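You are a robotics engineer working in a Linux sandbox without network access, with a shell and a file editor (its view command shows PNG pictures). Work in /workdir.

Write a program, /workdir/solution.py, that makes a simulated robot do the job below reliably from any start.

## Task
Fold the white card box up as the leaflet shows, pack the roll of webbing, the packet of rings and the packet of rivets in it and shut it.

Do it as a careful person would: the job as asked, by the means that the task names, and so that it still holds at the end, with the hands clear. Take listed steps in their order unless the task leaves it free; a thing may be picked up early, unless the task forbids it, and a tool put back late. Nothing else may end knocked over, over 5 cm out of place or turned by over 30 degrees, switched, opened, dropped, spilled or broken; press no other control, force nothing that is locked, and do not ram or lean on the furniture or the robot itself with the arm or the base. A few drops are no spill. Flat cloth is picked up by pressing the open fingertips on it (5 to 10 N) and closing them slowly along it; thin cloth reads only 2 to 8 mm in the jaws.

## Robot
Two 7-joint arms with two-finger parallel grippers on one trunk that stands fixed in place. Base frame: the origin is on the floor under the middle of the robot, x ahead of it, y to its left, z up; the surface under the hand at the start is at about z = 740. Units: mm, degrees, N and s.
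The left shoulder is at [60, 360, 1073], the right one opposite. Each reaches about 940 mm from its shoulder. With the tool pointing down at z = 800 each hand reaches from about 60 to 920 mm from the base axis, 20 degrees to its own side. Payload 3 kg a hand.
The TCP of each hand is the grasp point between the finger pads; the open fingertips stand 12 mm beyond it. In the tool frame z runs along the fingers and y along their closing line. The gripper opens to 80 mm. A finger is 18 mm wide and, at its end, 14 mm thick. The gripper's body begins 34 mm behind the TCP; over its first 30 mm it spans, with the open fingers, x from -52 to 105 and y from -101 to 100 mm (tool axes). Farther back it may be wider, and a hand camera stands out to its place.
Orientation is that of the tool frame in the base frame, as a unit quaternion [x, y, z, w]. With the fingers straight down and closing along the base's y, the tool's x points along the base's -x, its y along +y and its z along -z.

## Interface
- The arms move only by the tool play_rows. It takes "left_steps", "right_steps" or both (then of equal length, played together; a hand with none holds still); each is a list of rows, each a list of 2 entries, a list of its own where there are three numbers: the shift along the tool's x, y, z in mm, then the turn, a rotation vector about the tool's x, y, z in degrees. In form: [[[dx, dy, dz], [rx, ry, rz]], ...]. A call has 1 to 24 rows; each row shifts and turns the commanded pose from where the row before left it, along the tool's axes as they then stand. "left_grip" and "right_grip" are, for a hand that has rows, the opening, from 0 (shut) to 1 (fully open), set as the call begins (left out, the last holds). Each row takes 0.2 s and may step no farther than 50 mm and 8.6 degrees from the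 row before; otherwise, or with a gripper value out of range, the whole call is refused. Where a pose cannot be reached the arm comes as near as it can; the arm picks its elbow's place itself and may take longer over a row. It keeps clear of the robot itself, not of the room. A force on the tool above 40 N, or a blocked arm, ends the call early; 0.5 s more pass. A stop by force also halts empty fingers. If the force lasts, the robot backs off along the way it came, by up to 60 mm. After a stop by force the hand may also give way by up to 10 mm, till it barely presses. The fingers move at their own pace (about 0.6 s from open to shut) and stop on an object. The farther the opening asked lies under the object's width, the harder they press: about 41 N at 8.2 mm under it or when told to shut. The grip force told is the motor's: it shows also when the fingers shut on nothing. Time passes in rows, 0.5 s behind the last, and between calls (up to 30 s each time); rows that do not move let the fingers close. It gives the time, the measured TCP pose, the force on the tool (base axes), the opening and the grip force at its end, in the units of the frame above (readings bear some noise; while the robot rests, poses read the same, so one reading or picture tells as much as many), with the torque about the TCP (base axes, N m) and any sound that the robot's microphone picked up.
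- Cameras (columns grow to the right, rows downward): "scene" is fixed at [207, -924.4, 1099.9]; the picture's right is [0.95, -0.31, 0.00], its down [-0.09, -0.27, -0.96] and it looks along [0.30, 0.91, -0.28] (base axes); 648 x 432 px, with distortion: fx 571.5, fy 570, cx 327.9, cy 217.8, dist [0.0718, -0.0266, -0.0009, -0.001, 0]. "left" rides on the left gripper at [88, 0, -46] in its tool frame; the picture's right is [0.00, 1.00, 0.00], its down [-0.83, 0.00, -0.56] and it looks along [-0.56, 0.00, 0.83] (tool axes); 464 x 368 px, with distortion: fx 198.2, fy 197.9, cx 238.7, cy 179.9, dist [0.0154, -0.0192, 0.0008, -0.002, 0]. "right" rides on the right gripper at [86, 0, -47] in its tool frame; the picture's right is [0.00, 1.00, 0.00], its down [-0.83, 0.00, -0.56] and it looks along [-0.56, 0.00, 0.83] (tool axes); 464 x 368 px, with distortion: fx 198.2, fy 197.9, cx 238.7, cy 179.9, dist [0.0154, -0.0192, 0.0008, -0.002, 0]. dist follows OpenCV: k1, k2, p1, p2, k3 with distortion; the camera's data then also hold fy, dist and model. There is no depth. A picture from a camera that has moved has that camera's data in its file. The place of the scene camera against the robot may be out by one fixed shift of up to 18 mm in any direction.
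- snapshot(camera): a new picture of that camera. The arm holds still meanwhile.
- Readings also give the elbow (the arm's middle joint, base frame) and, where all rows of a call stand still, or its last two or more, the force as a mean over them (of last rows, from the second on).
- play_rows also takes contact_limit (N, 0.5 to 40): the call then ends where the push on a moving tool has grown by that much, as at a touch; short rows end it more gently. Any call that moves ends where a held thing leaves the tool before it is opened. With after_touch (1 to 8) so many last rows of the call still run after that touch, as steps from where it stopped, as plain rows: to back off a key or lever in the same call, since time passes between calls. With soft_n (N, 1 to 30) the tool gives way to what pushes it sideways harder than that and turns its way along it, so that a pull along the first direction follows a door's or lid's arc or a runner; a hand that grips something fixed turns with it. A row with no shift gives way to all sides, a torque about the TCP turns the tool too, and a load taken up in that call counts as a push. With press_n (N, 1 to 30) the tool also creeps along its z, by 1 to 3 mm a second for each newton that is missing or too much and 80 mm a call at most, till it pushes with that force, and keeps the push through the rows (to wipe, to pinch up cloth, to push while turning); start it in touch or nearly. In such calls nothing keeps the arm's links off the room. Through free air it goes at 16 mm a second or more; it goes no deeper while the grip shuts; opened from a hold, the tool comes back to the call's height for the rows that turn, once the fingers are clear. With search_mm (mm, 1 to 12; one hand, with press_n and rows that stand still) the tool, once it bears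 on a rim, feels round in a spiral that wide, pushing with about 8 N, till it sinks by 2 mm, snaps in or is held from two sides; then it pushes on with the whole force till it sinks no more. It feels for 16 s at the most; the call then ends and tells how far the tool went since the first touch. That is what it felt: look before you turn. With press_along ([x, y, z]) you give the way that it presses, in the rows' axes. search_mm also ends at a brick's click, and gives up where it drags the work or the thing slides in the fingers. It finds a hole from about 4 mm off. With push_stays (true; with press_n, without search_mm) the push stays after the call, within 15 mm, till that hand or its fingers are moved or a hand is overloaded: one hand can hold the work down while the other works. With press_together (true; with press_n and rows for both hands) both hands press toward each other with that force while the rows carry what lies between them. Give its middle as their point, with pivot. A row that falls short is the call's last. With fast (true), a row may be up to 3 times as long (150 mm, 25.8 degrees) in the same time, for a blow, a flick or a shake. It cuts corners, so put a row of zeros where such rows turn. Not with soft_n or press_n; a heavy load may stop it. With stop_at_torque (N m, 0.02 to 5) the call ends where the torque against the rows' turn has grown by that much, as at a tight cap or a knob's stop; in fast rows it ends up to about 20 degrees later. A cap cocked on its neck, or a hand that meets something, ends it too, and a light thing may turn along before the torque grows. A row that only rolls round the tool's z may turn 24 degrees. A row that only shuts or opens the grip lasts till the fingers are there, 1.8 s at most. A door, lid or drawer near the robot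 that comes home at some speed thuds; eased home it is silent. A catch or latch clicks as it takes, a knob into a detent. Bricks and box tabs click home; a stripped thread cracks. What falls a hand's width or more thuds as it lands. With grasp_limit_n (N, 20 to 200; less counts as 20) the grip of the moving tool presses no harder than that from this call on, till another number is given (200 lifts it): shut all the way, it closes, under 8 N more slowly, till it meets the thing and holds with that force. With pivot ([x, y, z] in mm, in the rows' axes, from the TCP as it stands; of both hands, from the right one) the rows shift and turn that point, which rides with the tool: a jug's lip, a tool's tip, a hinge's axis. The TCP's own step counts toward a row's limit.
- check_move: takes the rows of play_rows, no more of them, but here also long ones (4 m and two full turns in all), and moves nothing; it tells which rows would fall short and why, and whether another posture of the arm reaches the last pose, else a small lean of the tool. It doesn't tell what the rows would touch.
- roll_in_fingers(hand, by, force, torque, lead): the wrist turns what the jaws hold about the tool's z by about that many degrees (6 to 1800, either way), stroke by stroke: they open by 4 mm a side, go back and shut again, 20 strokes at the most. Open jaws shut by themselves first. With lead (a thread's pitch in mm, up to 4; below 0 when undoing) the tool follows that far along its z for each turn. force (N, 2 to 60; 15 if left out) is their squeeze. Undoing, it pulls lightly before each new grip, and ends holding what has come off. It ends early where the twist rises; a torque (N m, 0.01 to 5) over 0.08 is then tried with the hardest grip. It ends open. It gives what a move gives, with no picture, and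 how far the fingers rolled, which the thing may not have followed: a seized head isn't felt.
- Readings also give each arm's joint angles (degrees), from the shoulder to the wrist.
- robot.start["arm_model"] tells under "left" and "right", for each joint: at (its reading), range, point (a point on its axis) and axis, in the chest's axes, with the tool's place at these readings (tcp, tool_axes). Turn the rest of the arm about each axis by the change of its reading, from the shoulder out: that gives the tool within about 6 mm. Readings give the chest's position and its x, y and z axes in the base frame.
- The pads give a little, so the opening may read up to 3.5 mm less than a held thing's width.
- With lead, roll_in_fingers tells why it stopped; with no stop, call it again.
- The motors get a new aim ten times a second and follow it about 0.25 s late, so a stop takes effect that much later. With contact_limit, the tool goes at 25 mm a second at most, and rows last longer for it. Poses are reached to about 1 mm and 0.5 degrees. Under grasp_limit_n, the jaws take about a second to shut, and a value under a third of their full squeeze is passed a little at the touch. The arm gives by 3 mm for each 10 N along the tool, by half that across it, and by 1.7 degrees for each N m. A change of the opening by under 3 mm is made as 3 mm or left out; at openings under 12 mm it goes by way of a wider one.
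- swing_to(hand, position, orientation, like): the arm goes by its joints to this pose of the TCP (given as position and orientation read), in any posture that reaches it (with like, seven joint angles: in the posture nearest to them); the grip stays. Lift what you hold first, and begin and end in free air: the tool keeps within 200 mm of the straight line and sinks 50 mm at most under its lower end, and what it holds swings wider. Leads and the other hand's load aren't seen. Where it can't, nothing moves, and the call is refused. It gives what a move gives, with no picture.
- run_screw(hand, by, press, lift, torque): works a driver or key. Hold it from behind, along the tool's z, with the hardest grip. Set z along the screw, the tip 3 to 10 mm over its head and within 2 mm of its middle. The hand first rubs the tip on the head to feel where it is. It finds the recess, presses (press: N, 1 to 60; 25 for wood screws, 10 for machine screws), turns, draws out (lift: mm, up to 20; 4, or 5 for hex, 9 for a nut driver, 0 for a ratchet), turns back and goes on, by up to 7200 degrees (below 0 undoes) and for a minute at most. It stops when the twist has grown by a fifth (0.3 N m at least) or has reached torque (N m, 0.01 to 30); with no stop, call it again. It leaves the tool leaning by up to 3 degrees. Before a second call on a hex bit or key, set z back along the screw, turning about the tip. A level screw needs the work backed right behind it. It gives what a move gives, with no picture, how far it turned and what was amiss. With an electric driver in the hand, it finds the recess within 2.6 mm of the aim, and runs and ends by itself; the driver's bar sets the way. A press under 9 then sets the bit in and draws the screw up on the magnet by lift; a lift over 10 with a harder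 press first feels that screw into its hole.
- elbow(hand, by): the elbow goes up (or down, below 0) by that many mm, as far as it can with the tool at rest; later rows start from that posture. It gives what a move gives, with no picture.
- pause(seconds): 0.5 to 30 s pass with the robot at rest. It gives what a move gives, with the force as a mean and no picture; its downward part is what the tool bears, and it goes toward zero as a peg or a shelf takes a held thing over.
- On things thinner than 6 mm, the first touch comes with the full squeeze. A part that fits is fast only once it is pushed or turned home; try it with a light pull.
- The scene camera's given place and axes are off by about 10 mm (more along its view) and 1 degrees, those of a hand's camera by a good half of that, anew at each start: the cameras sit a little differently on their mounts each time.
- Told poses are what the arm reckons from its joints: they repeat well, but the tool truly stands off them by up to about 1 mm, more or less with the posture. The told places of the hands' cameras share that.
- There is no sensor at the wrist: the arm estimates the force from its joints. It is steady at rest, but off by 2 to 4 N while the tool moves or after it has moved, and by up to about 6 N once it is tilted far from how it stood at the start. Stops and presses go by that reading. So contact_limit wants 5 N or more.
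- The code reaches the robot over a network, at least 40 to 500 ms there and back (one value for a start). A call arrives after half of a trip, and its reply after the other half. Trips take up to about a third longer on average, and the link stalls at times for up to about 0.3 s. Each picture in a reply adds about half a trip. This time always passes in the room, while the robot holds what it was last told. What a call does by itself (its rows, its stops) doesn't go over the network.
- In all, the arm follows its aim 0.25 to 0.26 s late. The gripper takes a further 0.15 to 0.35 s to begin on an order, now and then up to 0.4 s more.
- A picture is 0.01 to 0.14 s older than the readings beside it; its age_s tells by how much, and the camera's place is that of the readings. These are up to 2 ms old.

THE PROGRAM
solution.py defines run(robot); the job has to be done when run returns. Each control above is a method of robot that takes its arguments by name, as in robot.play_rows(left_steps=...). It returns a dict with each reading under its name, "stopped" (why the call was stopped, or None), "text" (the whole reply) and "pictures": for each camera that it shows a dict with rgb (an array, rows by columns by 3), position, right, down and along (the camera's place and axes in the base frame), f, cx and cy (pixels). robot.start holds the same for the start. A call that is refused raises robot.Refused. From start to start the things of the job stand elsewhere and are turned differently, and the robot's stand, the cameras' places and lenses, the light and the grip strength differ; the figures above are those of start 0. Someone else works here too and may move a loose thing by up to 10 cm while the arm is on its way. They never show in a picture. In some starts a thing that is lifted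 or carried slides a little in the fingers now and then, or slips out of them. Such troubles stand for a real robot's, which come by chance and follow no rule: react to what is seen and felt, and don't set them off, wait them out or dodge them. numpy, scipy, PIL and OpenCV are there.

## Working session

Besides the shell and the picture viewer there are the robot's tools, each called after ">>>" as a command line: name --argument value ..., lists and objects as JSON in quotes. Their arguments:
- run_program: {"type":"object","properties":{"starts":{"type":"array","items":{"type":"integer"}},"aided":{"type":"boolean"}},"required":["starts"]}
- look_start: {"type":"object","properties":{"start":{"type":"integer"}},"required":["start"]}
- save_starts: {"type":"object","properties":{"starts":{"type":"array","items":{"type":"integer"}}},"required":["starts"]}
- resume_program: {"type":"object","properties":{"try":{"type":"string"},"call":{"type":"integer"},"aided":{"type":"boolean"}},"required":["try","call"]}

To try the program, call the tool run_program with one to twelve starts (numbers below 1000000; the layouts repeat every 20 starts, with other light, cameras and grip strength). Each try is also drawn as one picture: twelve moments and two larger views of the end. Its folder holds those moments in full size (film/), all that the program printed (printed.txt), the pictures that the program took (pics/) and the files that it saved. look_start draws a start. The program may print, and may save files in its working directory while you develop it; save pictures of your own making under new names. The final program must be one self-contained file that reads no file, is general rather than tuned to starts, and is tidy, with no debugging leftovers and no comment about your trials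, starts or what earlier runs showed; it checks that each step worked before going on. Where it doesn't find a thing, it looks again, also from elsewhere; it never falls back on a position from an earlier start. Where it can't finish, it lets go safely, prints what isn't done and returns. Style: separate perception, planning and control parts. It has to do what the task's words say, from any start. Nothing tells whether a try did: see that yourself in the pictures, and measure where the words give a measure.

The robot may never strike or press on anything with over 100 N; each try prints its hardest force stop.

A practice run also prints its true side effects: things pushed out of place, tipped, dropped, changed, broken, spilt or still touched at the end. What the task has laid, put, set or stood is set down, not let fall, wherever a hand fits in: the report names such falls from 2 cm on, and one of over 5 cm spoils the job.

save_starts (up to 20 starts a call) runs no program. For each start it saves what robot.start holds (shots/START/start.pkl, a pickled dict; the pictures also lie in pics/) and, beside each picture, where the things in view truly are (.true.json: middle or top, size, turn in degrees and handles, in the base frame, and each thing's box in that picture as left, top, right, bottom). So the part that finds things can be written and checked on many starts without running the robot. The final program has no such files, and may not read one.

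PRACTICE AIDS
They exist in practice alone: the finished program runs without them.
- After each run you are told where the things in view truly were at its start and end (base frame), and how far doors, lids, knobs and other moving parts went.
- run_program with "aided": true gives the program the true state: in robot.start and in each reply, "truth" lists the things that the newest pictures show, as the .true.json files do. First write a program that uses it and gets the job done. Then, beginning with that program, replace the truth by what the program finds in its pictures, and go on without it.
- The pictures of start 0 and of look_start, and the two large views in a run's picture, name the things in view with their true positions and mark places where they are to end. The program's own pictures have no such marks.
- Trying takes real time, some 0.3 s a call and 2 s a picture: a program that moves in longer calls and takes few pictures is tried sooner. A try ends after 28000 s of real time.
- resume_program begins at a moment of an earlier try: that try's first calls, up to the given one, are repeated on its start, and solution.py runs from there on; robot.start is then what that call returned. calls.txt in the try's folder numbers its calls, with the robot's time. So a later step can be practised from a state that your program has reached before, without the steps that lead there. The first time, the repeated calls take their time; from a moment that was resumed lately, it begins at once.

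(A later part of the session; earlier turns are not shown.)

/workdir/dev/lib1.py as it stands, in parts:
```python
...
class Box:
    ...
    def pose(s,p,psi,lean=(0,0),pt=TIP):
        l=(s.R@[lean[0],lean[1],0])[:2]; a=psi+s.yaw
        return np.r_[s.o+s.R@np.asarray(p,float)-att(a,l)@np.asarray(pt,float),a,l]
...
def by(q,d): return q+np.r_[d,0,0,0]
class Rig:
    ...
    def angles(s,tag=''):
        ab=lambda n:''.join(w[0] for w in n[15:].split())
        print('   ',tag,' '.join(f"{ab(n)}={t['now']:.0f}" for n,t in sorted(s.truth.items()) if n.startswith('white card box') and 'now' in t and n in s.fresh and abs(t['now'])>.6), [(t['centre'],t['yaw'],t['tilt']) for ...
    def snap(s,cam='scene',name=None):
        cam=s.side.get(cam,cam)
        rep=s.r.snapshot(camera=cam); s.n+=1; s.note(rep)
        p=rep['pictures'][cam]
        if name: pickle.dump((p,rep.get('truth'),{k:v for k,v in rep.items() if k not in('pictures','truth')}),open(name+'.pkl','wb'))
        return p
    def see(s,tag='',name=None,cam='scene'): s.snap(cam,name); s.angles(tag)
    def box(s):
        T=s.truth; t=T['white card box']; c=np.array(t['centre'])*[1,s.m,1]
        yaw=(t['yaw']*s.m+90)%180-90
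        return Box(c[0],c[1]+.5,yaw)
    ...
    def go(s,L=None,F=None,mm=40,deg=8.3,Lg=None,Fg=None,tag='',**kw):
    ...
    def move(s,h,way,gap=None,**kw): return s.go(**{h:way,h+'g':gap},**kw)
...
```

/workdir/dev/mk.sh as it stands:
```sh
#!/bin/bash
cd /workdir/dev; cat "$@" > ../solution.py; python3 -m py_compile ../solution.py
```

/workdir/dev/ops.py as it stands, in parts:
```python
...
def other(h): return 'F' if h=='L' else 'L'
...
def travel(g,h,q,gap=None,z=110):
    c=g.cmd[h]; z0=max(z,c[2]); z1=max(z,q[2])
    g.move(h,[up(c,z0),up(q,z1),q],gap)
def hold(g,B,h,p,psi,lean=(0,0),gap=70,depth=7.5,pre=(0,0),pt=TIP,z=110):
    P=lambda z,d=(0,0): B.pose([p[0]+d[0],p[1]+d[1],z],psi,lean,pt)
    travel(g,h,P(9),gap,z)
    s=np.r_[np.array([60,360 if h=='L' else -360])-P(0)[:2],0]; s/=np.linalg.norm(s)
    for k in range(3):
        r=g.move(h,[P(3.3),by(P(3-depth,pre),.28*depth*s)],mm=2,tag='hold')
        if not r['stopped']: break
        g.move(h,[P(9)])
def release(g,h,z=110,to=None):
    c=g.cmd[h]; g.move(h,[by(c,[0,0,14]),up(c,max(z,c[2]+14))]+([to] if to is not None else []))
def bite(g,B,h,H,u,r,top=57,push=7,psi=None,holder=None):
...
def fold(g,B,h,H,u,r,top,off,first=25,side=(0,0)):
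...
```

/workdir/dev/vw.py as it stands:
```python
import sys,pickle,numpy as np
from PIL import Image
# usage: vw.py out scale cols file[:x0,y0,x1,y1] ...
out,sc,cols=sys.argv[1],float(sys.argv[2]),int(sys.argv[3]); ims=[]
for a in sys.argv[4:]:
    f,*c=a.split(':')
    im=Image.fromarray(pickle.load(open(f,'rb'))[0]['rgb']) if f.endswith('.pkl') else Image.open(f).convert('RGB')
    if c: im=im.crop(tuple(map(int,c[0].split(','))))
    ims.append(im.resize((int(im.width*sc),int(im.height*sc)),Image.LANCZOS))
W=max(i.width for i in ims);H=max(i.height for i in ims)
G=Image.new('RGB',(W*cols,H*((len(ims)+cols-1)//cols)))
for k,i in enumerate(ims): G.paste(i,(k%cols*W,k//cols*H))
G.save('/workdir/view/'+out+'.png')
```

>>> resume_program --try "036_start0" --call 104 --aided true

```text
start 0: the program ran to its end; ended at 282 s after 31 calls; force stops 0; side effects: none; picture: runs/037_start0/film.png
truly, at the start (base frame, mm): white card box middle [493.0, -49.0, 741.0], turned 0.0 degrees; roll of webbing middle [401.0, -391.0, 750.0], turned 9.0 degrees; white card box inside top [493.0, -48.0, 743.0], turned 0.0 degrees; packet of rings middle [683.0, -334.0, 750.0], turned 109.0 degrees; packet of rivets middle [546.0, 404.0, 750.0], turned -165.0 degrees; white card box lid middle [493.0, 170.0, 741.0], turned to 0.0 degrees (shut 90.0, open 0.0); white card box back wall middle [493.0, 63.0, 741.0], turned to -0.0 degrees (shut 90.0, open 0.0); white card box right lid wing middle [600.0, 173.0, 741.0], turned to 0.0 degrees (shut 90.0, open 0.0); white card box right back ear middle [610.0, 62.0, 741.0], turned to 0.0 degrees (shut 90.0, open 0.0); white card box left lid wing middle [386.0, 173.0, 741.0], turned to 0.0 degrees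 (shut 90.0, open 0.0); white card box lid flap middle [494.0, 272.0, 741.0], turned to 0.0 degrees (shut 90.0, open 0.0); white card box left back ear middle [376.0, 63.0, 741.0], turned to 0.0 degrees (shut 90.0, open 0.0); white card box inner wall middle [492.0, -219.0, 741.0], turned to -0.0 degrees (shut 90.0, open 0.0); white card box right side middle [610.0, -50.0, 741.0], turned to 0.0 degrees (shut 90.0, open 0.0); white card box wall top middle [492.0, -191.0, 741.0], turned to -0.0 degrees (shut 90.0, open 0.0); white card box front wall middle [493.0, -162.0, 741.0], turned to -0.0 degrees (shut 90.0, open 0.0)
truly, at the end (base frame, mm): white card box middle [492.0, -24.0, 742.0], turned -2.0 degrees; roll of webbing middle [401.0, -391.0, 750.0], turned 9.0 degrees; white card box inside top [492.0, -22.0, 743.0], turned -2.0 degrees; packet of rings middle [683.0, -334.0, 750.0], turned 109.0 degrees; packet of rivets middle [546.0, 404.0, 750.0], turned -165.0 degrees; white card box inner wall middle [489.0, -118.0, 795.0], turned to 75.7 degrees (shut 90.0, open 0.0); white card box wall top middle [488.0, -142.0, 785.0], turned to 37.2 degrees (shut 90.0, open 0.0); white card box front wall middle [489.0, -126.0, 762.0], turned to 52.2 degrees (shut 90.0, open 0.0); white card box left front ear middle [425.0, -106.0, 769.0], turned to 87.7 degrees (shut 90.0, open 0.0); white card box right front ear middle [553.0, -110.0, 769.0], turned to 88.2 degrees (shut 90.0, open 0.0); white card box left side middle [399.0, -21.0, 767.0], turned to 85.7 degrees (shut 90.0, open 0.0); white card box right side middle [585.0, -27.0, 767.0], turned to 86.2 degrees (shut 90.0, open 0.0); white card box lid middle [500.0, 195.0, 742.0], turned to 0.0 degrees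 (shut 90.0, open 0.0); white card box back wall middle [496.0, 88.0, 742.0], turned to -0.0 degrees (shut 90.0, open 0.0); white card box left back ear middle [430.0, 62.0, 769.0], turned to 88.5 degrees (shut 90.0, open 0.0); white card box right back ear middle [560.0, 58.0, 769.0], turned to 87.5 degrees (shut 90.0, open 0.0)
truly, parts that move: white card box lid turns from 90 (shut) to 0 (open) degrees: 0 at the start, -0.8 to 0.1 on the way, 0 at the end; white card box back wall turns from 90 (shut) to 0 (open) degrees: -0 at the start, -0.4 to 0.8 on the way, -0 at the end; white card box right lid wing turns from 90 (shut) to 0 (open) degrees: 0 at the start, 0 to 0.1 on the way, 0 at the end; white card box right back ear turns from 90 (shut) to 0 (open) degrees: 0 at the start, 0 to 88.1 on the way, 87.5 at the end; white card box left lid wing turns from 90 (shut) to 0 (open) degrees: 0 at the start, 0 to 0.1 on the way, 0.1 at the end; white card box lid flap turns from 90 (shut) to 0 (open) degrees: 0 at the start, 0 to 0 on the way, -0 at the end; white card box left back ear turns from 90 (shut) to 0 (open) degrees: 0 at the start, 0 to 89.1 on the way, 88.5 at the end; white card box inner wall turns from 90 (shut) to 0 (open) degrees: -0 at the start, -0 to 129.3 on the way, 75.7 at the end
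.1  8.7] g29.6  
     fw=90 iw=129 lbe=89 lfe=90 ls=87 rbe=88 rfe=90 rs=87 wt=21 [([491.0, -52.0, 742.0], -2.0, 0)]
[6] 20,13 t=252 L: d[ 0.  -0.1  0. ] F[ 0.6 -0.7 -0.5] g80.0 F: d[-0.4 -0.6  0.1] F[-3.7  1.7  7.9] g27.8  
     fw=90 iw=129 lbe=89 lfe=90 ls=87 l=-1 rbe=88 rfe=90 rs=87 wt=24 [([491.0, -54.0, 745.0], -2.0, 2)]
[8] 14,13 t=254 L: d[ 0.  -0.1  0. ] F[ 0.4 -0.8 -0.5] g80.0 F: d[-0.1 -0.8 -0.1] F[-2.1  0.8  6.6] g25.8  
     fw=90 iw=128 lbe=89 lfe=90 ls=88 l=-1 rbe=88 rfe=90 rs=88 wt=29 [([490.0, -55.0, 750.0], -2.0, 6)]
[10] 10,13 t=257 L: d[ 0.  -0.1  0. ] F[ 0.5 -0.8 -0.4] g80.0 F: d[ 0.  -1.3 -0.6] F[-2.6 -0.1  7.6] g23.6  
     fw=90 iw=127 lbe=89 lfe=90 ls=88 l=-1 rfe=90 rs=88 wt=35 [([491.0, -55.0, 754.0], -2.0, 9)]
[12] 10,13 t=259 L: d[0.1 0.  0. ] F[ 0.4 -0.8 -0.5] g80.0 F: d[-0.5 -1.  -1.5] F[-1.5  0.7  3.9] g9.0  
     fw=91 iw=122 lbe=89 lfe=90 ls=88 rbe=88 rfe=90 rs=88 wt=57 [([490.0, -51.0, 742.0], -2.0, 0)]
[16] 10,13 t=262 L: d[ 0.1 -0.1  0. ] F[ 0.5 -0.8 -0.8] g80.0 F: d[-0.5 -0.7 -1.5] F[-0.8  1.3  4.2] g12.2  
     fw=90 iw=120 lbe=89 lfe=90 ls=88 rbe=88 rfe=90 rs=88 wt=56 [([490.0, -52.0, 741.0], -2.0, 0)]
[18] 10,8 t=265 L: d[-0.1 -0.1  0.1] F[ 0.5 -1.  -0.7] g80.0 F: d[-0.3 -0.6  3.2] F[-3.6 -1.8 13.7] g12.4  
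     fw=90 iw=119 lbe=89 lfe=90 ls=88 rbe=88 rfe=90 rs=88 wt=56 [([490.0, -52.0, 741.0], -2.0, 0)]
[20] 10,4 t=267 L: d[-0.3 -0.1  0.2] F[ 0.3 -0.9 -0.7] g80.0 F: d[ 0.1 -0.1  6.9] F[-7.2 -2.  24.6] g13.0  
     fw=90 iw=112 lbe=89 lfe=90 ls=88 rbe=88 rfe=90 rs=88 wt=62 [([491.0, -52.0, 742.0], -2.0, 0)]
[22] 10,0 t=270 L: d[-0.4  0.   0.2] F[ 0.6 -1.  -0.7] g80.0 F: d[ 0.3 -0.4  9.9] F[-6.9 -1.4 31.6] g13.2  
     fw=90 iw=106 lbe=89 lfe=90 ls=88 rbe=88 rfe=90 rs=88 wt=70 [([491.0, -52.0, 742.0], -2.0, 0)]
[24] 10,12 t=272 L: d[ 0.  -0.1  0. ] F[ 0.6 -0.9 -0.6] g80.0 F: d[-0.3 -0.5 -1.4] F[-3.   1.   3.4] g12.4  
     fw=90 iw=110 lbe=89 lfe=90 ls=88 rbe=88 rfe=90 rs=88 wt=66 [([491.0, -52.0, 742.0], -2.0, 0)]
[26] 40,14 t=276 L: d[ 0.1 -0.1  0. ] F[ 0.4 -0.9 -0.7] g80.0 F: d[-0.4 -0.4 -1.9] F[0.1 0.8 2.8] g40.0  
     fw=87 iw=93 lbe=89 lfe=89 ls=86 rbe=88 rfe=89 rs=87 wt=46 [([490.0, -49.0, 742.0], -2.0, 0)]
[28] 70,14 t=279 L: d[ 0.1 -0.1  0. ] F[ 0.5 -0.8 -0.7] g80.0 F: d[-0.4 -1.1 -1.4] F[-1.4 -2.2  4.6] g70.0  
     fw=88 iw=77 lbe=89 lfe=89 ls=86 rbe=88 rfe=89 rs=86 wt=43 [([491.0, -45.0, 741.0], -2.0, 0)]
    rest fw=52 iw=76 lbe=88 lfe=88 ls=86 rbe=88 rfe=88 rs=86 wt=37 [([492.0, -24.0, 742.0], -2.0, 0)]
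```

```bash
cd /workdir; head -5 runs/037_start0/printed.txt | cut -c1-220; python3 dev/vw.py a 2.2 2 runs/037_start0/a.pkl:230,170,490,350 runs/037_start0/b.pkl:100,100,360,280 runs/037_start0/c.pkl:230,170,490,350  runs/037_start0/film/10*:230,170,490,350; ls runs/037_start0/film
```

```text
     fw=90 iw=126 lbe=89 lfe=90 ls=86 rbe=88 rfe=90 rs=86 wt=13 [([491.0, -50.0, 741.0], -2.0, 0)]
[2] 26,33 t=245 L: d[ 0.1 -0.1  0. ] F[-0.4 -1.6  0.2] g80.0 F: d[-0.6 -0.3 -0.6] F[-1.3  1.6  3.3] g26.2  
     fw=90 iw=128 lbe=89 lfe=90 ls=86 rbe=88 rfe=90 rs=86 wt=13 [([491.0, -50.0, 741.0], -2.0, 0)]
[4] 28,14 t=249 L: d[ 0.  -0.1  0. ] F[-0.1 -1.1  0.4] g80.0 F: d[-0.  -1.2 -0.6] F[-3.4  0.1  8.7] g29.6  
     fw=90 iw=129 lbe=89 lfe=90 ls=87 rbe=88 rfe=90 rs=87 wt=21 [([491.0, -52.0, 742.0], -2.0, 0)]
00_187s.png
01_212s.png
02_235s.png
03_246s.png
04_252s.png
05_257s.png
06_259s.png
07_263s.png
08_268s.png
09_272s.png
10_279s.png
11_282s.pngTraceback (most recent call last):
  File "/workdir/dev/vw.py", line 7, in <module>
    im=Image.fromarray(pickle.load(open(f,'rb'))[0]['rgb']) if f.endswith('.pkl') else Image.open(f).convert('RGB')
                                                                                       ~~~~~~~~~~^^^
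    fp = builtins.open(filename, "rb")
FileNotFoundError: [Errno 2] No such file or directory: 'runs/037_start0/film/10*'
```

View /workdir/view/a.png

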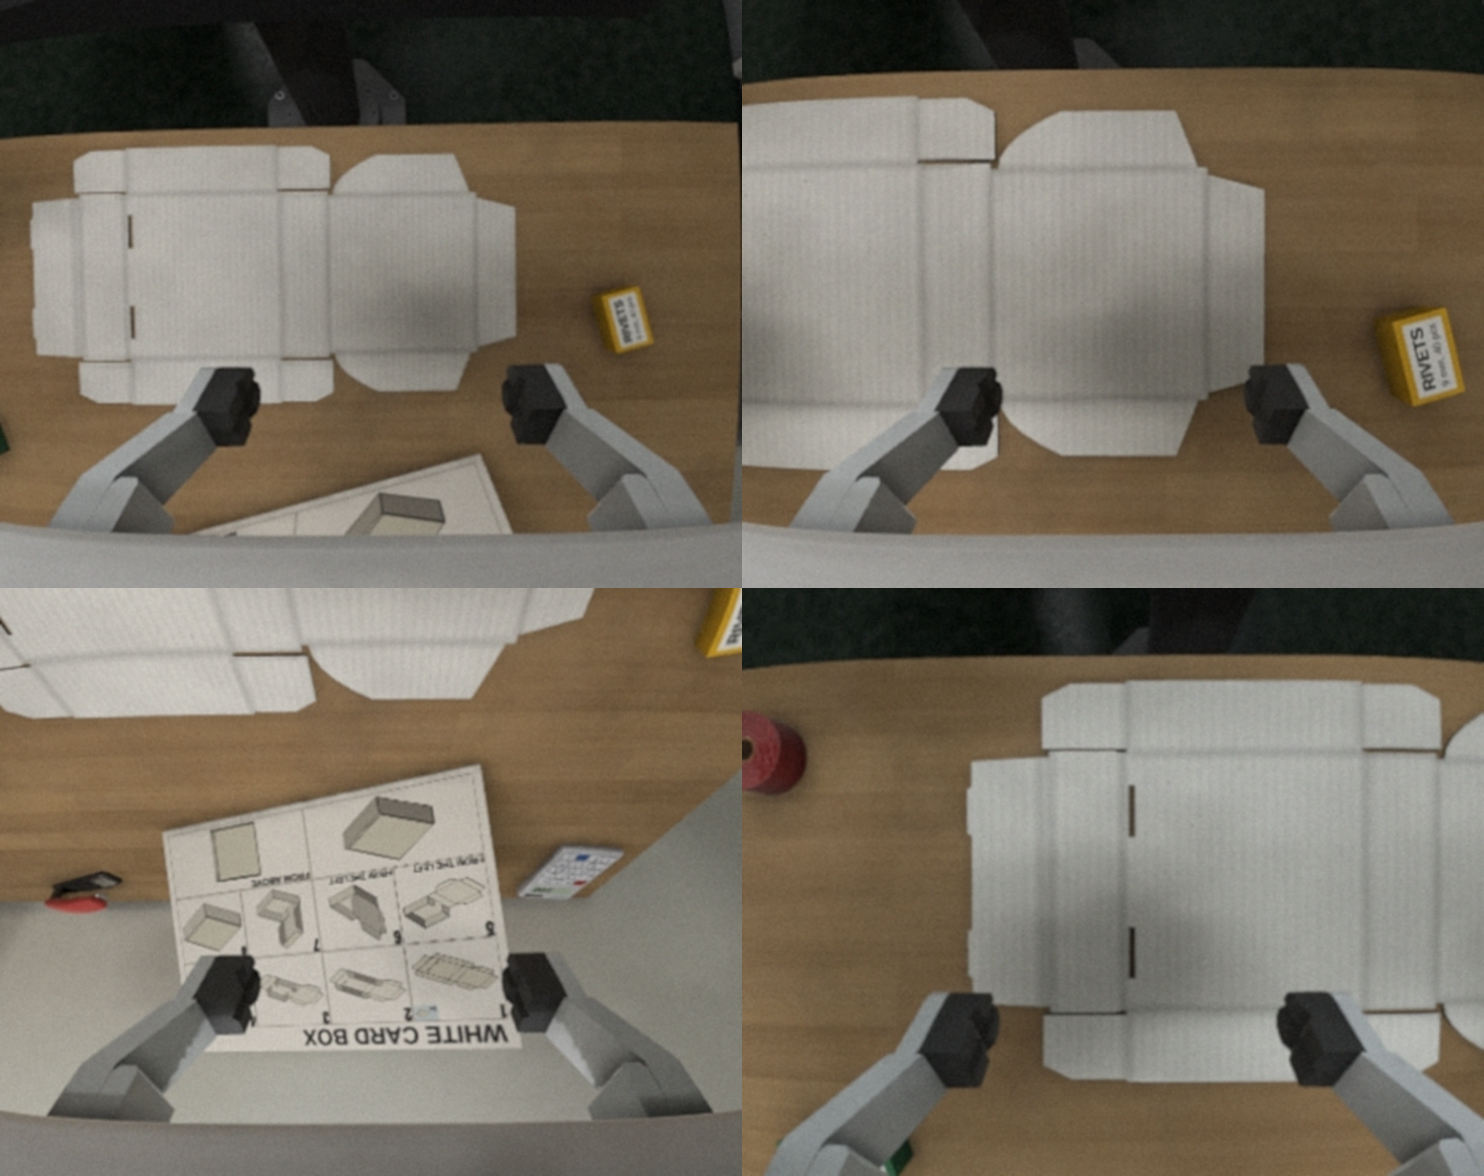

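```bash
cd /workdir; python3 dev/vw.py a 2.2 2 runs/037_start0/a.pkl:230,170,490,350 runs/037_start0/b.pkl:100,100,360,280 runs/037_start0/c.pkl:230,170,490,350  runs/037_start0/film/05_257s.png:230,170,490,350
```

```text
(no output)
```

View /workdir/view/a.png

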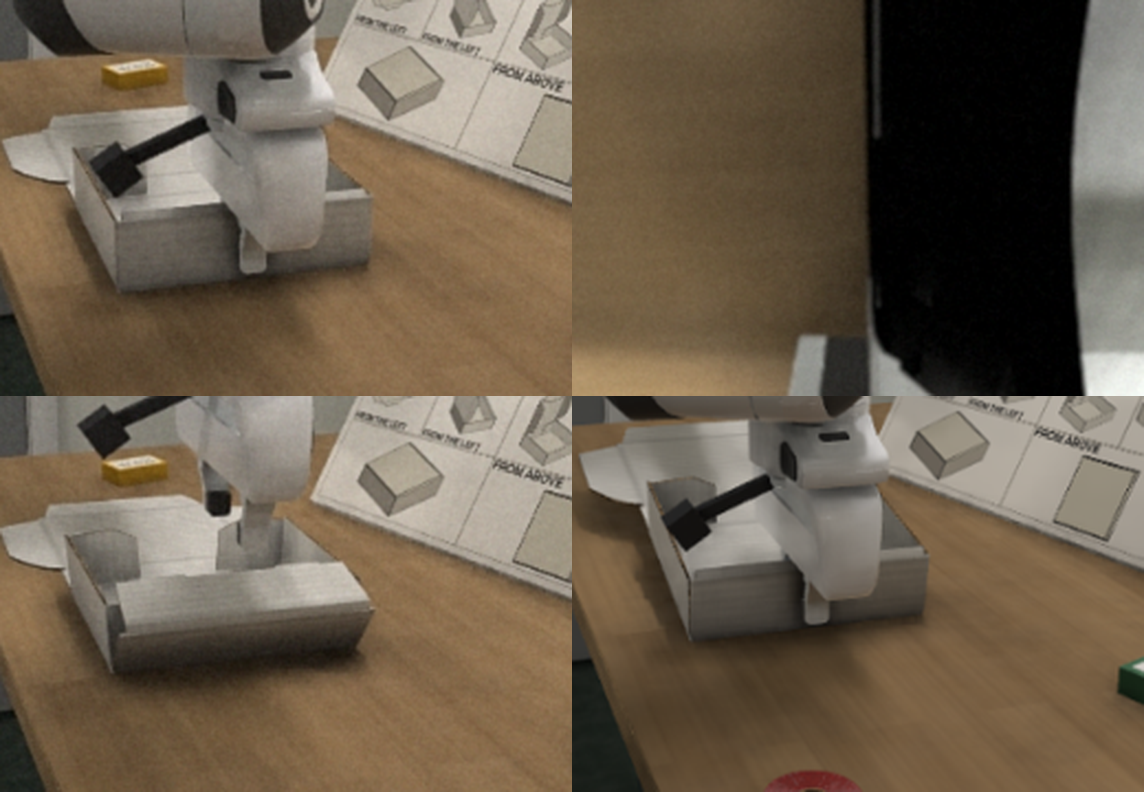

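```bash
cd /workdir; cat > dev/e8.py <<'E'
def run(robot):
    g=Rig(robot); g.snap(); B=g.box(); g.angles()
    def P(gap,z): return B.pose([0,-88.4+gap/2,z],180)
    def step(gap,z,cmd=None,d=0,**kw):
        q=by(P(gap,z),[-.27*d,-.1*d,0]); r=g.move('F',[(g.cmd['F']+q)/2,q,q,q],cmd or gap,mm=3,tag=f'{gap},{z}',**kw); g.see(); 
        if 'click' in r['text']: print(r['text'][-300:])
        print('   grip',r['right_gripper_force'])
    step(10,13,16,grasp_limit_n=200); step(10,6,16,d=5);step(10,3,9,d=8); step(10,0,9,d=11); step(10,-2,9,d=13); step(10,-3.5,9,d=14.5); step(10,-3.5,5,d=14.5)
    step(10,12,12); step(40,14); step(70,14); g.move('F',[P(70,100)]); g.see('rest','c')
E
sh dev/mk.sh lib1.py geo.py ops.py e8.py; sed -n 114,118p runs/037_start0/calls.txt
```

```text
114 256.6 s play_rows
115 257.0 s snapshot
116 258.9 s play_rows
117 259.4 s snapshot
118 260.0 s snapshot
```

>>> resume_program --try "037_start0" --call 116 --aided true

```text
start 0: the program ran to its end; ended at 288 s after 23 calls; force stops 0; side effects: none; picture: runs/038_start0/film.png
truly, at the start (base frame, mm): white card box middle [493.0, -49.0, 741.0], turned 0.0 degrees; roll of webbing middle [401.0, -391.0, 750.0], turned 9.0 degrees; white card box inside top [493.0, -48.0, 743.0], turned 0.0 degrees; packet of rings middle [683.0, -334.0, 750.0], turned 109.0 degrees; packet of rivets middle [546.0, 404.0, 750.0], turned -165.0 degrees; white card box lid middle [493.0, 170.0, 741.0], turned to 0.0 degrees (shut 90.0, open 0.0); white card box back wall middle [493.0, 63.0, 741.0], turned to -0.0 degrees (shut 90.0, open 0.0); white card box right lid wing middle [600.0, 173.0, 741.0], turned to 0.0 degrees (shut 90.0, open 0.0); white card box right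 back ear middle [610.0, 62.0, 741.0], turned to 0.0 degrees (shut 90.0, open 0.0); white card box left lid wing middle [386.0, 173.0, 741.0], turned to 0.0 degrees (shut 90.0, open 0.0); white card box lid flap middle [494.0, 272.0, 741.0], turned to 0.0 degrees (shut 90.0, open 0.0); white card box left back ear middle [376.0, 63.0, 741.0], turned to 0.0 degrees (shut 90.0, open 0.0); white card box inner wall middle [492.0, -219.0, 741.0], turned to -0.0 degrees (shut 90.0, open 0.0); white card box right side middle [610.0, -50.0, 741.0], turned to 0.0 degrees (shut 90.0, open 0.0); white card box wall top middle [492.0, -191.0, 741.0], turned to -0.0 degrees (shut 90.0, open 0.0); white card box front wall middle [493.0, -162.0, 741.0], turned to -0.0 degrees (shut 90.0, open 0.0)
truly, at the end (base frame, mm): white card box middle [490.0, -49.0, 742.0], turned -2.0 degrees; roll of webbing middle [401.0, -391.0, 750.0], turned 9.0 degrees; white card box inside top [490.0, -47.0, 743.0], turned -2.0 degrees; packet of rings middle [683.0, -334.0, 750.0], turned 109.0 degrees; packet of rivets middle [546.0, 404.0, 750.0], turned -165.0 degrees; white card box wall top middle [487.0, -133.0, 793.0], turned to 80.5 degrees (shut 90.0, open 0.0); white card box inner wall middle [487.0, -129.0, 769.0], turned to 98.6 degrees (shut 90.0, open 0.0); white card box front wall middle [486.0, -136.0, 767.0], turned to 89.5 degrees (shut 90.0, open 0.0); white card box left front ear middle [424.0, -130.0, 768.0], turned to 89.6 degrees (shut 90.0, open 0.0); white card box right side middle [582.0, -53.0, 767.0], turned to 88.8 degrees (shut 90.0, open 0.0); white card box left side middle [398.0, -45.0, 767.0], turned to 88.8 degrees (shut 90.0, open 0.0); white card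 box lid middle [499.0, 170.0, 741.0], turned to 0.2 degrees (shut 90.0, open 0.0); white card box left back ear middle [430.0, 37.0, 768.0], turned to 88.5 degrees (shut 90.0, open 0.0); white card box right back ear middle [557.0, 33.0, 768.0], turned to 87.5 degrees (shut 90.0, open 0.0); white card box lid flap middle [503.0, 272.0, 742.0], turned to 0.1 degrees (shut 90.0, open 0.0); white card box left lid wing middle [392.0, 178.0, 742.0], turned to 0.1 degrees (shut 90.0, open 0.0)
truly, parts that move: white card box lid turns from 90 (shut) to 0 (open) degrees: 0 at the start, -2 to 0.3 on the way, 0.2 at the end; white card box back wall turns from 90 (shut) to 0 (open) degrees: -0 at the start, -2.6 to -0 on the way, -0.3 at the end; white card box right lid wing turns from 90 (shut) to 0 (open) degrees: 0 at the start, 0 to 0.2 on the way, 0.2 at the end; white card box right back ear turns from 90 (shut) to 0 (open) degrees: 0 at the start, 0 to 87.9 on the way, 87.5 at the end; white card box left lid wing turns from 90 (shut) to 0 (open) degrees: 0 at the start, 0 to 0.1 on the way, 0.1 at the end; white card box lid flap turns from 90 (shut) to 0 (open) degrees: 0 at the start, 0 to 0.1 on the way, 0.1 at the end; white card box left back ear turns from 90 (shut) to 0 (open) degrees: 0 at the start, 0 to 88.9 on the way, 88.5 at the end; white card box inner wall turns from 90 (shut) to 0 (open) degrees: -0 at the start, -0 to 129.3 on the way, 98.6 at the end
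.9 -0.8] g80.0 F: d[ 0.3 -0.2 -0.6] F[-0.2  2.1  0.9] g16.4  
     fw=90 iw=119 lbe=88 lfe=90 ls=88 rbe=88 rs=88 wt=50 [([490.0, -54.0, 742.0], -2.0, 0)]
   grip 2.1
[4] 10,6 t=264 L: d[-0.2 -0.1  0.1] F[ 0.5 -0.9 -0.7] g80.0 F: d[1.6 0.8 5.7] F[-0.4  0.1 18.1] g16.4  
     fw=90 iw=118 lbe=88 lfe=90 ls=88 rbe=88 rs=88 wt=52 [([490.0, -54.0, 741.0], -2.0, 0)]
   grip 2.1
[6] 10,3 t=266 L: d[-0.3 -0.1  0.1] F[ 0.4 -0.8 -0.5] g80.0 F: d[ 2.5 -0.5  8.3] F[ 0.4 -2.2 22.5] g11.6  
     fw=90 iw=120 lbe=88 lfe=90 ls=88 l=-2 rbe=88 rs=88 wt=57 [([491.0, -52.0, 748.0], -3.0, 5)]
   grip 11.4
[8] 10,0 t=269 L: d[-0.4  0.   0.2] F[ 0.5 -0.9 -0.6] g80.0 F: d[ 3.3 -0.1 11. ] F[ 0.  -2.7 30.8] g11.2  
     fw=90 iw=120 lbe=88 lfe=90 ls=88 l=-2 rbe=88 rs=88 wt=59 [([491.0, -51.0, 749.0], -3.0, 5)]
   grip 9.9
[10] 10,-2 t=271 L: d[-0.4 -0.1  0.2] F[ 0.5 -0.9 -0.8] g80.0 F: d[ 3.7  0.1 12.8] F[ 1.  -3.3 35.7] g11.0  
     fw=90 iw=118 lbe=88 lfe=90 ls=88 l=-2 rbe=88 rs=88 wt=61 [([491.0, -51.0, 749.0], -3.0, 5)]
   grip 9.3
[12] 10,-3.5 t=273 L: d[-0.4  0.   0.2] F[ 0.6 -1.  -0.8] g80.0 F: d[ 4.   0.4 12.5] F[ 0.9 -3.2 35.1] g11.2  ['heard: click, click']
     bw=-3 fw=90 iw=100 lfe=90 ls=89 l=-2 rs=89 wt=80 [([491.0, -50.0, 751.0], -3.0, 7)]
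 10.3
right_joint angles: [-10.0, 32.9, 30.9, 135.0, -47.6, 22.3, 64.1]
right_elbow: [295.1, -357.9, 1299.9]
right joints allow a turn about the tool's z of: [130.0, -290.0]
chest position: [-0.3, 0.1, 1072.9]
chest axes: [[1.0, 0.0, 0.0005], [0.0, 1.0, 0.0], [-0.0005, 0.0, 1.0]]
heard: click, click
   grip 10.3
[14] 10,-3.5 t=276 L: d[-0.4  0.   0.2] F[ 0.5 -0.8 -0.7] g80.0 F: d[ 3.8  0.9 12.5] F[ 0.1 -1.1 32.9] g10.6  
     bw=-3 fw=90 iw=100 lfe=90 ls=89 l=-2 rs=89 wt=80 [([490.0, -50.0, 751.0], -3.0, 6)]
   grip 24.8
[16] 10,12 t=279 L: d[ 0.  -0.1  0. ] F[ 0.5 -0.8 -0.7] g80.0 F: d[-0.7  0.2 -0.6] F[-2.5 -0.1  0.2] g11.6  
     fw=90 iw=99 lbe=88 lfe=90 ls=89 rbe=88 rs=89 wt=80 [([490.0, -51.0, 742.0], -2.0, 0)]
   grip 0.2
[18] 40,14 t=282 L: d[ 0.  -0.1 -0.1] F[ 0.5 -0.9 -0.7] g80.0 F: d[-0.4  0.3 -1.3] F[-1.8  0.9  0.2] g39.6  
     fw=90 iw=99 lbe=88 lfe=90 ls=89 rbe=88 rs=89 wt=80 [([490.0, -50.0, 742.0], -2.0, 0)]
   grip 0.1
[20] 70,14 t=286 L: d[0. 0. 0.] F[ 0.5 -0.8 -0.9] g80.0 F: d[-0.2  0.3 -1.7] F[-0.9 -1.3 -0.2] g69.6  
     fw=90 iw=99 lbe=88 lfe=90 ls=89 rbe=88 rs=89 wt=80 [([490.0, -49.0, 742.0], -2.0, 0)]
   grip 0.0
    rest fw=90 iw=99 lbe=88 lfe=90 ls=89 rbe=88 rs=89 wt=80 [([490.0, -49.0, 742.0], -2.0, 0)]
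```

```bash
cd /workdir
cat > dev/e9.py <<'E'
def wing(g,sx,top):
    h='F' if sx>0 else 'L'; o=other(h); sy=1 if o=='L' else -1
    g.snap(); B=g.box(); y0=215
    H=lambda: hold(g,B,o,(-sx*42,y0+sy*20),180 if sx>0 else 360,(-sx*10,0),pre=(sx*1.3,0),pt=[9,0,12])
    if sx>0: H()
    dz=bite(g,B,h,(sx*87,y0+8-sy*15),(sx,0),42,holder=None if sx>0 else H); g.see('bitten')
    fold(g,B,h,(sx*87,y0+15-sy*30),(sx,0),42,top,dz,side=(0,-sy*12)); g.see('rest')
    release(g,'F',to=B.pose([100,0,150],g.cmd['F'][3])); release(g,'L',to=B.pose([-60,400,150],g.cmd['L'][3]))
def flap(g,top):
    g.snap(); B=g.box()
    hold(g,B,'F',(0,185),270,gap=70)
    dz=bite(g,B,'L',(0,300),(0,1),42,psi=180); g.see('bitten')
    fold(g,B,'L',(0,300),(0,1),42,top,dz); g.see('rest')
    release(g,'L',to=B.pose([-60,400,150],g.cmd['L'][3])); release(g,'F',to=B.pose([100,0,150],g.cmd['F'][3]))
def run(robot):
    g=Rig(robot); g.snap(); B=g.box()
    g.go(L=[B.pose([-60,400,150],180)],F=[B.pose([100,0,150],270)])
    flap(g,176); wing(g,1,176); wing(g,-1,176); g.see('done','w'); print('MARK',g.n)
E
sh dev/mk.sh lib1.py geo.py ops.py e9.py; tail -1 runs/038_start0/calls.txt
```

```text
139 288.1 s snapshot
```

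>>> resume_program --try "038_start0" --call 139 --aided true

```text
start 0: the program ran to its end; ended at 298 s after 5 calls; force stops 0; side effects: set box lid is still touched; picture: runs/039_start0/film.png
truly, at the start (base frame, mm): white card box middle [493.0, -49.0, 741.0], turned 0.0 degrees; roll of webbing middle [401.0, -391.0, 750.0], turned 9.0 degrees; white card box inside top [493.0, -48.0, 743.0], turned 0.0 degrees; packet of rings middle [683.0, -334.0, 750.0], turned 109.0 degrees; packet of rivets middle [546.0, 404.0, 750.0], turned -165.0 degrees; white card box lid middle [493.0, 170.0, 741.0], turned to 0.0 degrees (shut 90.0, open 0.0); white card box back wall middle [493.0, 63.0, 741.0], turned to -0.0 degrees (shut 90.0, open 0.0); white card box right lid wing middle [600.0, 173.0, 741.0], turned to 0.0 degrees (shut 90.0, open 0.0); white card box right back ear middle [610.0, 62.0, 741.0], turned to 0.0 degrees (shut 90.0, open 0.0); white card box left lid wing middle [386.0, 173.0, 741.0], turned to 0.0 degrees (shut 90.0, open 0.0); white card box lid flap middle [494.0, 272.0, 741.0], turned to 0.0 degrees (shut 90.0, open 0.0); white card box left back ear middle [376.0, 63.0, 741.0], turned to 0.0 degrees (shut 90.0, open 0.0); white card box inner wall middle [492.0, -219.0, 741.0], turned to -0.0 degrees (shut 90.0, open 0.0); white card box right side middle [610.0, -50.0, 741.0], turned to 0.0 degrees (shut 90.0, open 0.0); white card box wall top middle [492.0, -191.0, 741.0], turned to -0.0 degrees (shut 90.0, open 0.0); white card box front wall middle [493.0, -162.0, 741.0], turned to -0.0 degrees (shut 90.0, open 0.0)
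truly, at the end (base frame, mm): white card box middle [490.0, -49.0, 742.0], turned -2.0 degrees; roll of webbing middle [401.0, -391.0, 750.0], turned 9.0 degrees; white card box inside top [490.0, -47.0, 743.0], turned -2.0 degrees; packet of rings middle [683.0, -334.0, 750.0], turned 109.0 degrees; packet of rivets middle [546.0, 404.0, 750.0], turned -165.0 degrees; white card box lid middle [499.0, 170.0, 741.0], turned to 0.2 degrees (shut 90.0, open 0.0); white card box back wall middle [494.0, 63.0, 742.0], turned to -0.3 degrees (shut 90.0, open 0.0); white card box left lid wing middle [392.0, 178.0, 741.0], turned to 0.1 degrees (shut 90.0, open 0.0); white card box right lid wing middle [606.0, 169.0, 742.0], turned to 0.2 degrees (shut 90.0, open 0.0); white card box left back ear middle [430.0, 37.0, 768.0], turned to 88.5 degrees (shut 90.0, open 0.0); white card box right back ear middle [557.0, 33.0, 768.0], turned to 87.5 degrees (shut 90.0, open 0.0); white card box lid flap middle [503.0, 272.0, 742.0], turned to 0.1 degrees (shut 90.0, open 0.0); white card box left side middle [398.0, -45.0, 767.0], turned to 88.8 degrees (shut 90.0, open 0.0); white card box right side middle [582.0, -53.0, 767.0], turned to 88.8 degrees (shut 90.0, open 0.0); white card box inner wall middle [487.0, -129.0, 769.0], turned to 98.6 degrees (shut 90.0, open 0.0); white card box wall top middle [487.0, -133.0, 793.0], turned to 80.5 degrees (shut 90.0, open 0.0)
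truly, parts that move: white card box lid turns from 90 (shut) to 0 (open) degrees: 0 at the start, -2 to 0.3 on the way, 0.2 at the end; white card box back wall turns from 90 (shut) to 0 (open) degrees: -0 at the start, -2.6 to -0 on the way, -0.3 at the end; white card box right lid wing turns from 90 (shut) to 0 (open) degrees: 0 at the start, 0 to 0.2 on the way, 0.2 at the end; white card box right back ear turns from 90 (shut) to 0 (open) degrees: 0 at the start, 0 to 87.6 on the way, 87.5 at the end; white card box left lid wing turns from 90 (shut) to 0 (open) degrees: 0 at the start, 0 to 0.1 on the way, 0.1 at the end; white card box lid flap turns from 90 (shut) to 0 (open) degrees: 0 at the start, 0 to 0.1 on the way, 0.1 at the end; white card box left back ear turns from 90 (shut) to 0 (open) degrees: 0 at the start, 0 to 88.6 on the way, 88.5 at the end; white card box inner wall turns from 90 (shut) to 0 (open) degrees: -0 at the start, -0 to 123 on the way, 98.6 at the end
[5] hold t=298 L: d[1.3 0.2 0.7] F[ 0.7 -0.7 -0.4] g80.0 F: d[1.1 1.9 7.8] F[-0.9  1.1 12.3] g69.6  
HANDS TOO CLOSE -3.5212610359278926 None
```

```bash
cd /workdir; sed -i "s/'F',(0,185),270/'F',(0,165),270/" dev/e9.py; sh dev/mk.sh lib1.py geo.py ops.py e9.py
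```

```text
(no output)
```

>>> resume_program --try "038_start0" --call 139 --aided true

```text
start 0: the program ran to its end; ended at 350 s after 26 calls; force stops 0; side effects: set box lid is still touched; picture: runs/040_start0/film.png
truly, at the start (base frame, mm): white card box middle [493.0, -49.0, 741.0], turned 0.0 degrees; roll of webbing middle [401.0, -391.0, 750.0], turned 9.0 degrees; white card box inside top [493.0, -48.0, 743.0], turned 0.0 degrees; packet of rings middle [683.0, -334.0, 750.0], turned 109.0 degrees; packet of rivets middle [546.0, 404.0, 750.0], turned -165.0 degrees; white card box lid middle [493.0, 170.0, 741.0], turned to 0.0 degrees (shut 90.0, open 0.0); white card box back wall middle [493.0, 63.0, 741.0], turned to -0.0 degrees (shut 90.0, open 0.0); white card box right lid wing middle [600.0, 173.0, 741.0], turned to 0.0 degrees (shut 90.0, open 0.0); white card box right back ear middle [610.0, 62.0, 741.0], turned to 0.0 degrees (shut 90.0, open 0.0); white card box left lid wing middle [386.0, 173.0, 741.0], turned to 0.0 degrees (shut 90.0, open 0.0); white card box lid flap middle [494.0, 272.0, 741.0], turned to 0.0 degrees (shut 90.0, open 0.0); white card box left back ear middle [376.0, 63.0, 741.0], turned to 0.0 degrees (shut 90.0, open 0.0); white card box inner wall middle [492.0, -219.0, 741.0], turned to -0.0 degrees (shut 90.0, open 0.0); white card box right side middle [610.0, -50.0, 741.0], turned to 0.0 degrees (shut 90.0, open 0.0); white card box wall top middle [492.0, -191.0, 741.0], turned to -0.0 degrees (shut 90.0, open 0.0); white card box front wall middle [493.0, -162.0, 741.0], turned to -0.0 degrees (shut 90.0, open 0.0)
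truly, at the end (base frame, mm): white card box middle [490.0, -50.0, 742.0], turned -2.0 degrees; roll of webbing middle [401.0, -391.0, 750.0], turned 9.0 degrees; white card box inside top [490.0, -49.0, 743.0], turned -2.0 degrees; packet of rings middle [683.0, -334.0, 750.0], turned 109.0 degrees; packet of rivets middle [546.0, 404.0, 750.0], turned -165.0 degrees; white card box lid middle [498.0, 169.0, 741.0], turned to 0.0 degrees (shut 90.0, open 0.0); white card box right lid wing middle [605.0, 168.0, 742.0], turned to 0.2 degrees (shut 90.0, open 0.0); white card box lid flap middle [502.0, 249.0, 763.0], turned to 93.6 degrees (shut 90.0, open 0.0); white card box left lid wing middle [392.0, 176.0, 741.0], turned to 0.2 degrees (shut 90.0, open 0.0); white card box back wall middle [494.0, 62.0, 741.0], turned to -0.1 degrees (shut 90.0, open 0.0); white card box right back ear middle [557.0, 31.0, 768.0], turned to 87.5 degrees (shut 90.0, open 0.0); white card box left back ear middle [430.0, 36.0, 768.0], turned to 88.5 degrees (shut 90.0, open 0.0); white card box right side middle [582.0, -54.0, 767.0], turned to 88.7 degrees (shut 90.0, open 0.0); leaflet middle [842.0, 75.0, 873.0], turned -75.0 degrees; white card box left side middle [398.0, -47.0, 767.0], turned to 88.7 degrees (shut 90.0, open 0.0); white card box right front ear middle [549.0, -136.0, 768.0], turned to 89.6 degrees (shut 90.0, open 0.0)
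truly, parts that move: white card box lid turns from 90 (shut) to 0 (open) degrees: 0 at the start, 0 to 0.2 on the way, 0 at the end; white card box back wall turns from 90 (shut) to 0 (open) degrees: -0 at the start, -0.3 to -0 on the way, -0.1 at the end; white card box right lid wing turns from 90 (shut) to 0 (open) degrees: 0 at the start, 0 to 0.2 on the way, 0.2 at the end; white card box right back ear turns from 90 (shut) to 0 (open) degrees: 0 at the start, 0 to 87.5 on the way, 87.5 at the end; white card box left lid wing turns from 90 (shut) to 0 (open) degrees: 0 at the start, 0 to 0.2 on the way, 0.2 at the end; white card box lid flap turns from 90 (shut) to 0 (open) degrees: 0 at the start, 0 to 172 on the way, 93.6 at the end; white card box left back ear turns from 90 (shut) to 0 (open) degrees: 0 at the start, 0 to 88.5 on the way, 88.5 at the end; white card box inner wall turns from 90 (shut) to 0 (open) degrees: -0 at the start, -0 to 98.7 on the way, 98.7 at the end
[5] hold t=298 L: d[1.2 0.1 0.7] F[ 0.8 -0.5 -0.8] g80.0 F: d[1.4 1.6 7.9] F[-0.5  2.3 13.1] g69.6  
bite dz -0.21 z0 1.29 dr -1.0 f [ 1.4 11.6  1. ] left [1.3 4.6 3.8]
    bitten iw=99 lbe=88 ls=89 lf=22 rbe=88 rs=89 wt=80 [([490.0, -51.0, 742.0], -2.0, 0)]
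[16] fold t=329 L: d[0.6 0.1 2.6] F[0.2 0.6 4.3] g0.0 F: d[1.8 0.2 7.8] F[-1.6 -4.6 13.9] g69.6  
    peak iw=99 lbe=88 ls=89 lf=172 rbe=88 rs=89 wt=80 [([490.0, -51.0, 741.0], -2.0, 0)]
    rest iw=99 lbe=88 ls=89 lf=97 rbe=88 rs=89 wt=80 [([490.0, -51.0, 741.0], -2.0, 0)]
[25] hold t=346 L: d[ 1.4 -0.5  7.4] F[-0.8 -1.5 20.2] g70.2 F: d[-0.3 -0.   0.6] F[-2.1  0.3  0.2] g69.6  
[26]  t=349 L: d[ 1.4 -0.5  7.4] F[-1.  -1.9 20.6] g70.2 F: d[-0.3  0.9 44.7] F[-1.6  0.8  0. ] g0.0  ['right hand out of reach, approached as far as the arm can: row 9 (row 9: the arm would meet the other arm; short by 14.0 mm and 0.0 degrees)']
SHORT
```

```bash
cd /workdir; python3 - <<'E'
s=open('dev/e9.py').read()
s=s[:s.index('def run(')]+'''def slide(g,to):
    g.snap(); B=g.box()
    P=lambda b,z:b.pose([0,-83.5,z],180)
    travel(g,'F',P(B,25),40); g.move('F',[P(B,25)]*4,3,grasp_limit_n=25)
    g.move('F',[P(B,27),P(to,27),P(to,25)],mm=8,deg=2,tag='slid'); g.move('F',[P(to,25)]*3,40); g.move('F',[P(to,110)])
def run(robot):
    g=Rig(robot); g.snap(); B=g.box()
    g.go(L=[B.pose([-60,400,150],180)],F=[B.pose([100,0,150],270)])
    slide(g,Box(480,-215,-15)); g.see()
    flap(g,179); wing(g,1,179); wing(g,-1,179); g.see('done','w'); print('MARK',g.n)
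'''
s=s.replace("y0=215","y0=205").replace("y0+8-sy*15","y0+20-sy*15").replace("y0+15-sy*30","y0+25-sy*30")
open('dev/e9.py','w').write(s)
E
sh dev/mk.sh lib1.py geo.py ops.py e9.py
```

```text
(no output)
```

>>> resume_program --try "038_start0" --call 139 --aided true

```text
start 0: the program ran to its end; ended at 460 s after 70 calls; force stops 0; side effects: none; picture: runs/041_start0/film.png
truly, at the start (base frame, mm): white card box middle [493.0, -49.0, 741.0], turned 0.0 degrees; roll of webbing middle [401.0, -391.0, 750.0], turned 9.0 degrees; white card box inside top [493.0, -48.0, 743.0], turned 0.0 degrees; packet of rings middle [683.0, -334.0, 750.0], turned 109.0 degrees; packet of rivets middle [546.0, 404.0, 750.0], turned -165.0 degrees; white card box lid middle [493.0, 170.0, 741.0], turned to 0.0 degrees (shut 90.0, open 0.0); white card box back wall middle [493.0, 63.0, 741.0], turned to -0.0 degrees (shut 90.0, open 0.0); white card box right lid wing middle [600.0, 173.0, 741.0], turned to 0.0 degrees (shut 90.0, open 0.0); white card box right back ear middle [610.0, 62.0, 741.0], turned to 0.0 degrees (shut 90.0, open 0.0); white card box left lid wing middle [386.0, 173.0, 741.0], turned to 0.0 degrees (shut 90.0, open 0.0); white card box lid flap middle [494.0, 272.0, 741.0], turned to 0.0 degrees (shut 90.0, open 0.0); white card box left back ear middle [376.0, 63.0, 741.0], turned to 0.0 degrees (shut 90.0, open 0.0); white card box inner wall middle [492.0, -219.0, 741.0], turned to -0.0 degrees (shut 90.0, open 0.0); white card box right side middle [610.0, -50.0, 741.0], turned to 0.0 degrees (shut 90.0, open 0.0); white card box wall top middle [492.0, -191.0, 741.0], turned to -0.0 degrees (shut 90.0,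 open 0.0); white card box front wall middle [493.0, -162.0, 741.0], turned to -0.0 degrees (shut 90.0, open 0.0)
truly, at the end (base frame, mm): white card box middle [472.0, -214.0, 742.0], turned -17.0 degrees; roll of webbing middle [401.0, -391.0, 750.0], turned 9.0 degrees; white card box inside top [473.0, -213.0, 743.0], turned -17.0 degrees; packet of rings middle [683.0, -334.0, 750.0], turned 109.0 degrees; packet of rivets middle [546.0, 404.0, 750.0], turned -165.0 degrees; white card box right side middle [560.0, -242.0, 767.0], turned to 88.6 degrees (shut 90.0, open 0.0); white card box right back ear middle [558.0, -152.0, 768.0], turned to 87.4 degrees (shut 90.0, open 0.0); white card box right front ear middle [508.0, -313.0, 768.0], turned to 89.6 degrees (shut 90.0, open 0.0); white card box wall top middle [448.0, -294.0, 793.0], turned to 77.8 degrees (shut 90.0, open 0.0); white card box lid flap middle [560.0, 70.0, 762.0], turned to 96.8 degrees (shut 90.0, open 0.0); white card box inner wall middle [449.0, -291.0, 769.0], turned to 101.2 degrees (shut 90.0, open 0.0); white card box front wall middle [447.0, -297.0, 767.0], turned to 89.6 degrees (shut 90.0, open 0.0); white card box back wall middle [505.0, -107.0, 742.0], turned to -0.0 degrees (shut 90.0, open 0.0); white card box left lid wing middle [457.0, 23.0, 761.0], turned to 96.5 degrees (shut 90.0, open 0.0); white card box left back ear middle [436.0, -115.0, 768.0], turned to 88.4 degrees (shut 90.0, open 0.0); white card box left side middle [384.0, -187.0, 767.0], turned to 88.6 degrees (shut 90.0, open 0.0)
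truly, parts that move: white card box lid turns from 90 (shut) to 0 (open) degrees: 0 at the start, 0 to 0.2 on the way, 0 at the end; white card box back wall turns from 90 (shut) to 0 (open) degrees: -0 at the start, -0.3 to -0 on the way, -0 at the end; white card box right lid wing turns from 90 (shut) to 0 (open) degrees: 0 at the start, 0 to 0.8 on the way, 0.5 at the end; white card box right back ear turns from 90 (shut) to 0 (open) degrees: 0 at the start, 0 to 87.5 on the way, 87.4 at the end; white card box left lid wing turns from 90 (shut) to 0 (open) degrees: 0 at the start, 0 to 172 on the way, 96.5 at the end; white card box lid flap turns from 90 (shut) to 0 (open) degrees: 0 at the start, 0 to 172 on the way, 96.8 at the end; white card box left back ear turns from 90 (shut) to 0 (open) degrees: 0 at the start, 0 to 88.5 on the way, 88.4 at the end; white card box inner wall turns from 90 (shut) to 0 (open) degrees: -0 at the start, -0 to 101.2 on the way, 101.2 at the end
[6] slid t=306 L: d[1.4 0.1 0.6] F[-0.2 -1.1  0. ] g80.0 F: d[0.1 0.4 1.5] F[-3.  -0.8  3.1] g9.2  
     fw=90 iw=101 lbe=88 lfe=90 ls=89 rbe=88 rfe=90 rs=89 wt=78 [([479.0, -215.0, 742.0], -15.0, 0)]
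[12] hold t=318 L: d[1.1 0.1 0.7] F[ 0.8 -0.9  0. ] g80.0 F: d[1.6 1.4 7.6] F[-3.9 -0.6 16.6] g70.0  
bite dz -0.08 z0 1.37 dr 0.1 f [ 1.6 11.1  0.3] left [1.8 5.5 3.3]
    bitten iw=101 lbe=88 ls=89 lf=21 rbe=88 rs=89 wt=78 [([479.0, -216.0, 742.0], -15.0, 0)]
[23] fold t=349 L: d[0.3 0.3 3.9] F[-2.3  3.5 10.4] g0.0 F: d[ 1.2 -0.3  7.8] F[-3.  -4.1 16.7] g70.2  
    peak iw=101 lbe=88 ls=89 lf=172 rbe=88 rs=89 wt=78 [([479.0, -216.0, 742.0], -15.0, 0)]
    rest iw=101 lbe=88 ls=89 lf=97 rbe=88 rs=89 wt=78 [([479.0, -216.0, 742.0], -15.0, 0)]
[32] hold t=366 L: d[ 0.7 -0.4  7.2] F[-2.9  2.9 16.9] g70.0 F: d[-0.4 -0.3  0.7] F[-2.2  0.3 -0.7] g70.2  
bite dz 0.41 z0 2.10 dr -1.4 f [10.4 -2.7 -1.5] left [-0.4  0.5  1. ]
    bitten iw=101 lbe=88 ls=89 lf=97 rbe=87 rs=89 [([476.0, -216.0, 742.0], -15.0, 0)]
[43] fold t=399 L: d[ 0.1 -0.8  7.3] F[-4.   2.7 18. ] g70.0 F: d[-0.2 -0.1  2.2] F[-1.8 -1.2  2.8] g0.0  
    peak lbe=88 ls=89 lf=97 rbe=87 rfe=90 rs=89 [([476.0, -217.0, 742.0], -15.0, 0)]
    rest lbe=88 ls=89 lf=97 rbe=87 rfe=90 rs=89 [([476.0, -217.0, 742.0], -15.0, 0)]
[53] hold t=422 L: d[-0.   1.  -0.2] F[ 0.4 -1.2 -0.4] g0.0 F: d[2.  0.9 7.6] F[-3.2 -2.5 13.5] g69.4  
bite dz -0.39 z0 0.97 dr -1.5 f [-11.3   4.9   3.2] left [-4.   3.7  0.6]
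    bitten iw=101 lbe=88 llw=18 ls=89 lf=97 rbe=87 rfe=90 rs=89 [([475.0, -216.0, 742.0], -16.0, 0)]
[63] fold t=449 L: d[0.6 0.4 3.6] F[-1.2  2.1  8.8] g0.0 F: d[2.5 1.  7.6] F[-0.2 -0.2 11.7] g69.4  
    peak iw=101 lbe=88 llw=172 ls=89 lf=97 rbe=87 rfe=90 rs=89 [([473.0, -214.0, 742.0], -17.0, 0)]
    rest iw=101 lbe=88 llw=96 ls=89 lf=97 rbe=87 rfe=90 rs=89 [([473.0, -214.0, 742.0], -17.0, 0)]
    done fw=90 iw=101 lbe=88 lfe=90 llw=96 lf=97 rbe=87 rfe=90 rs=89 wt=78 [([472.0, -214.0, 742.0], -17.0, 0)]
MARK 70
```

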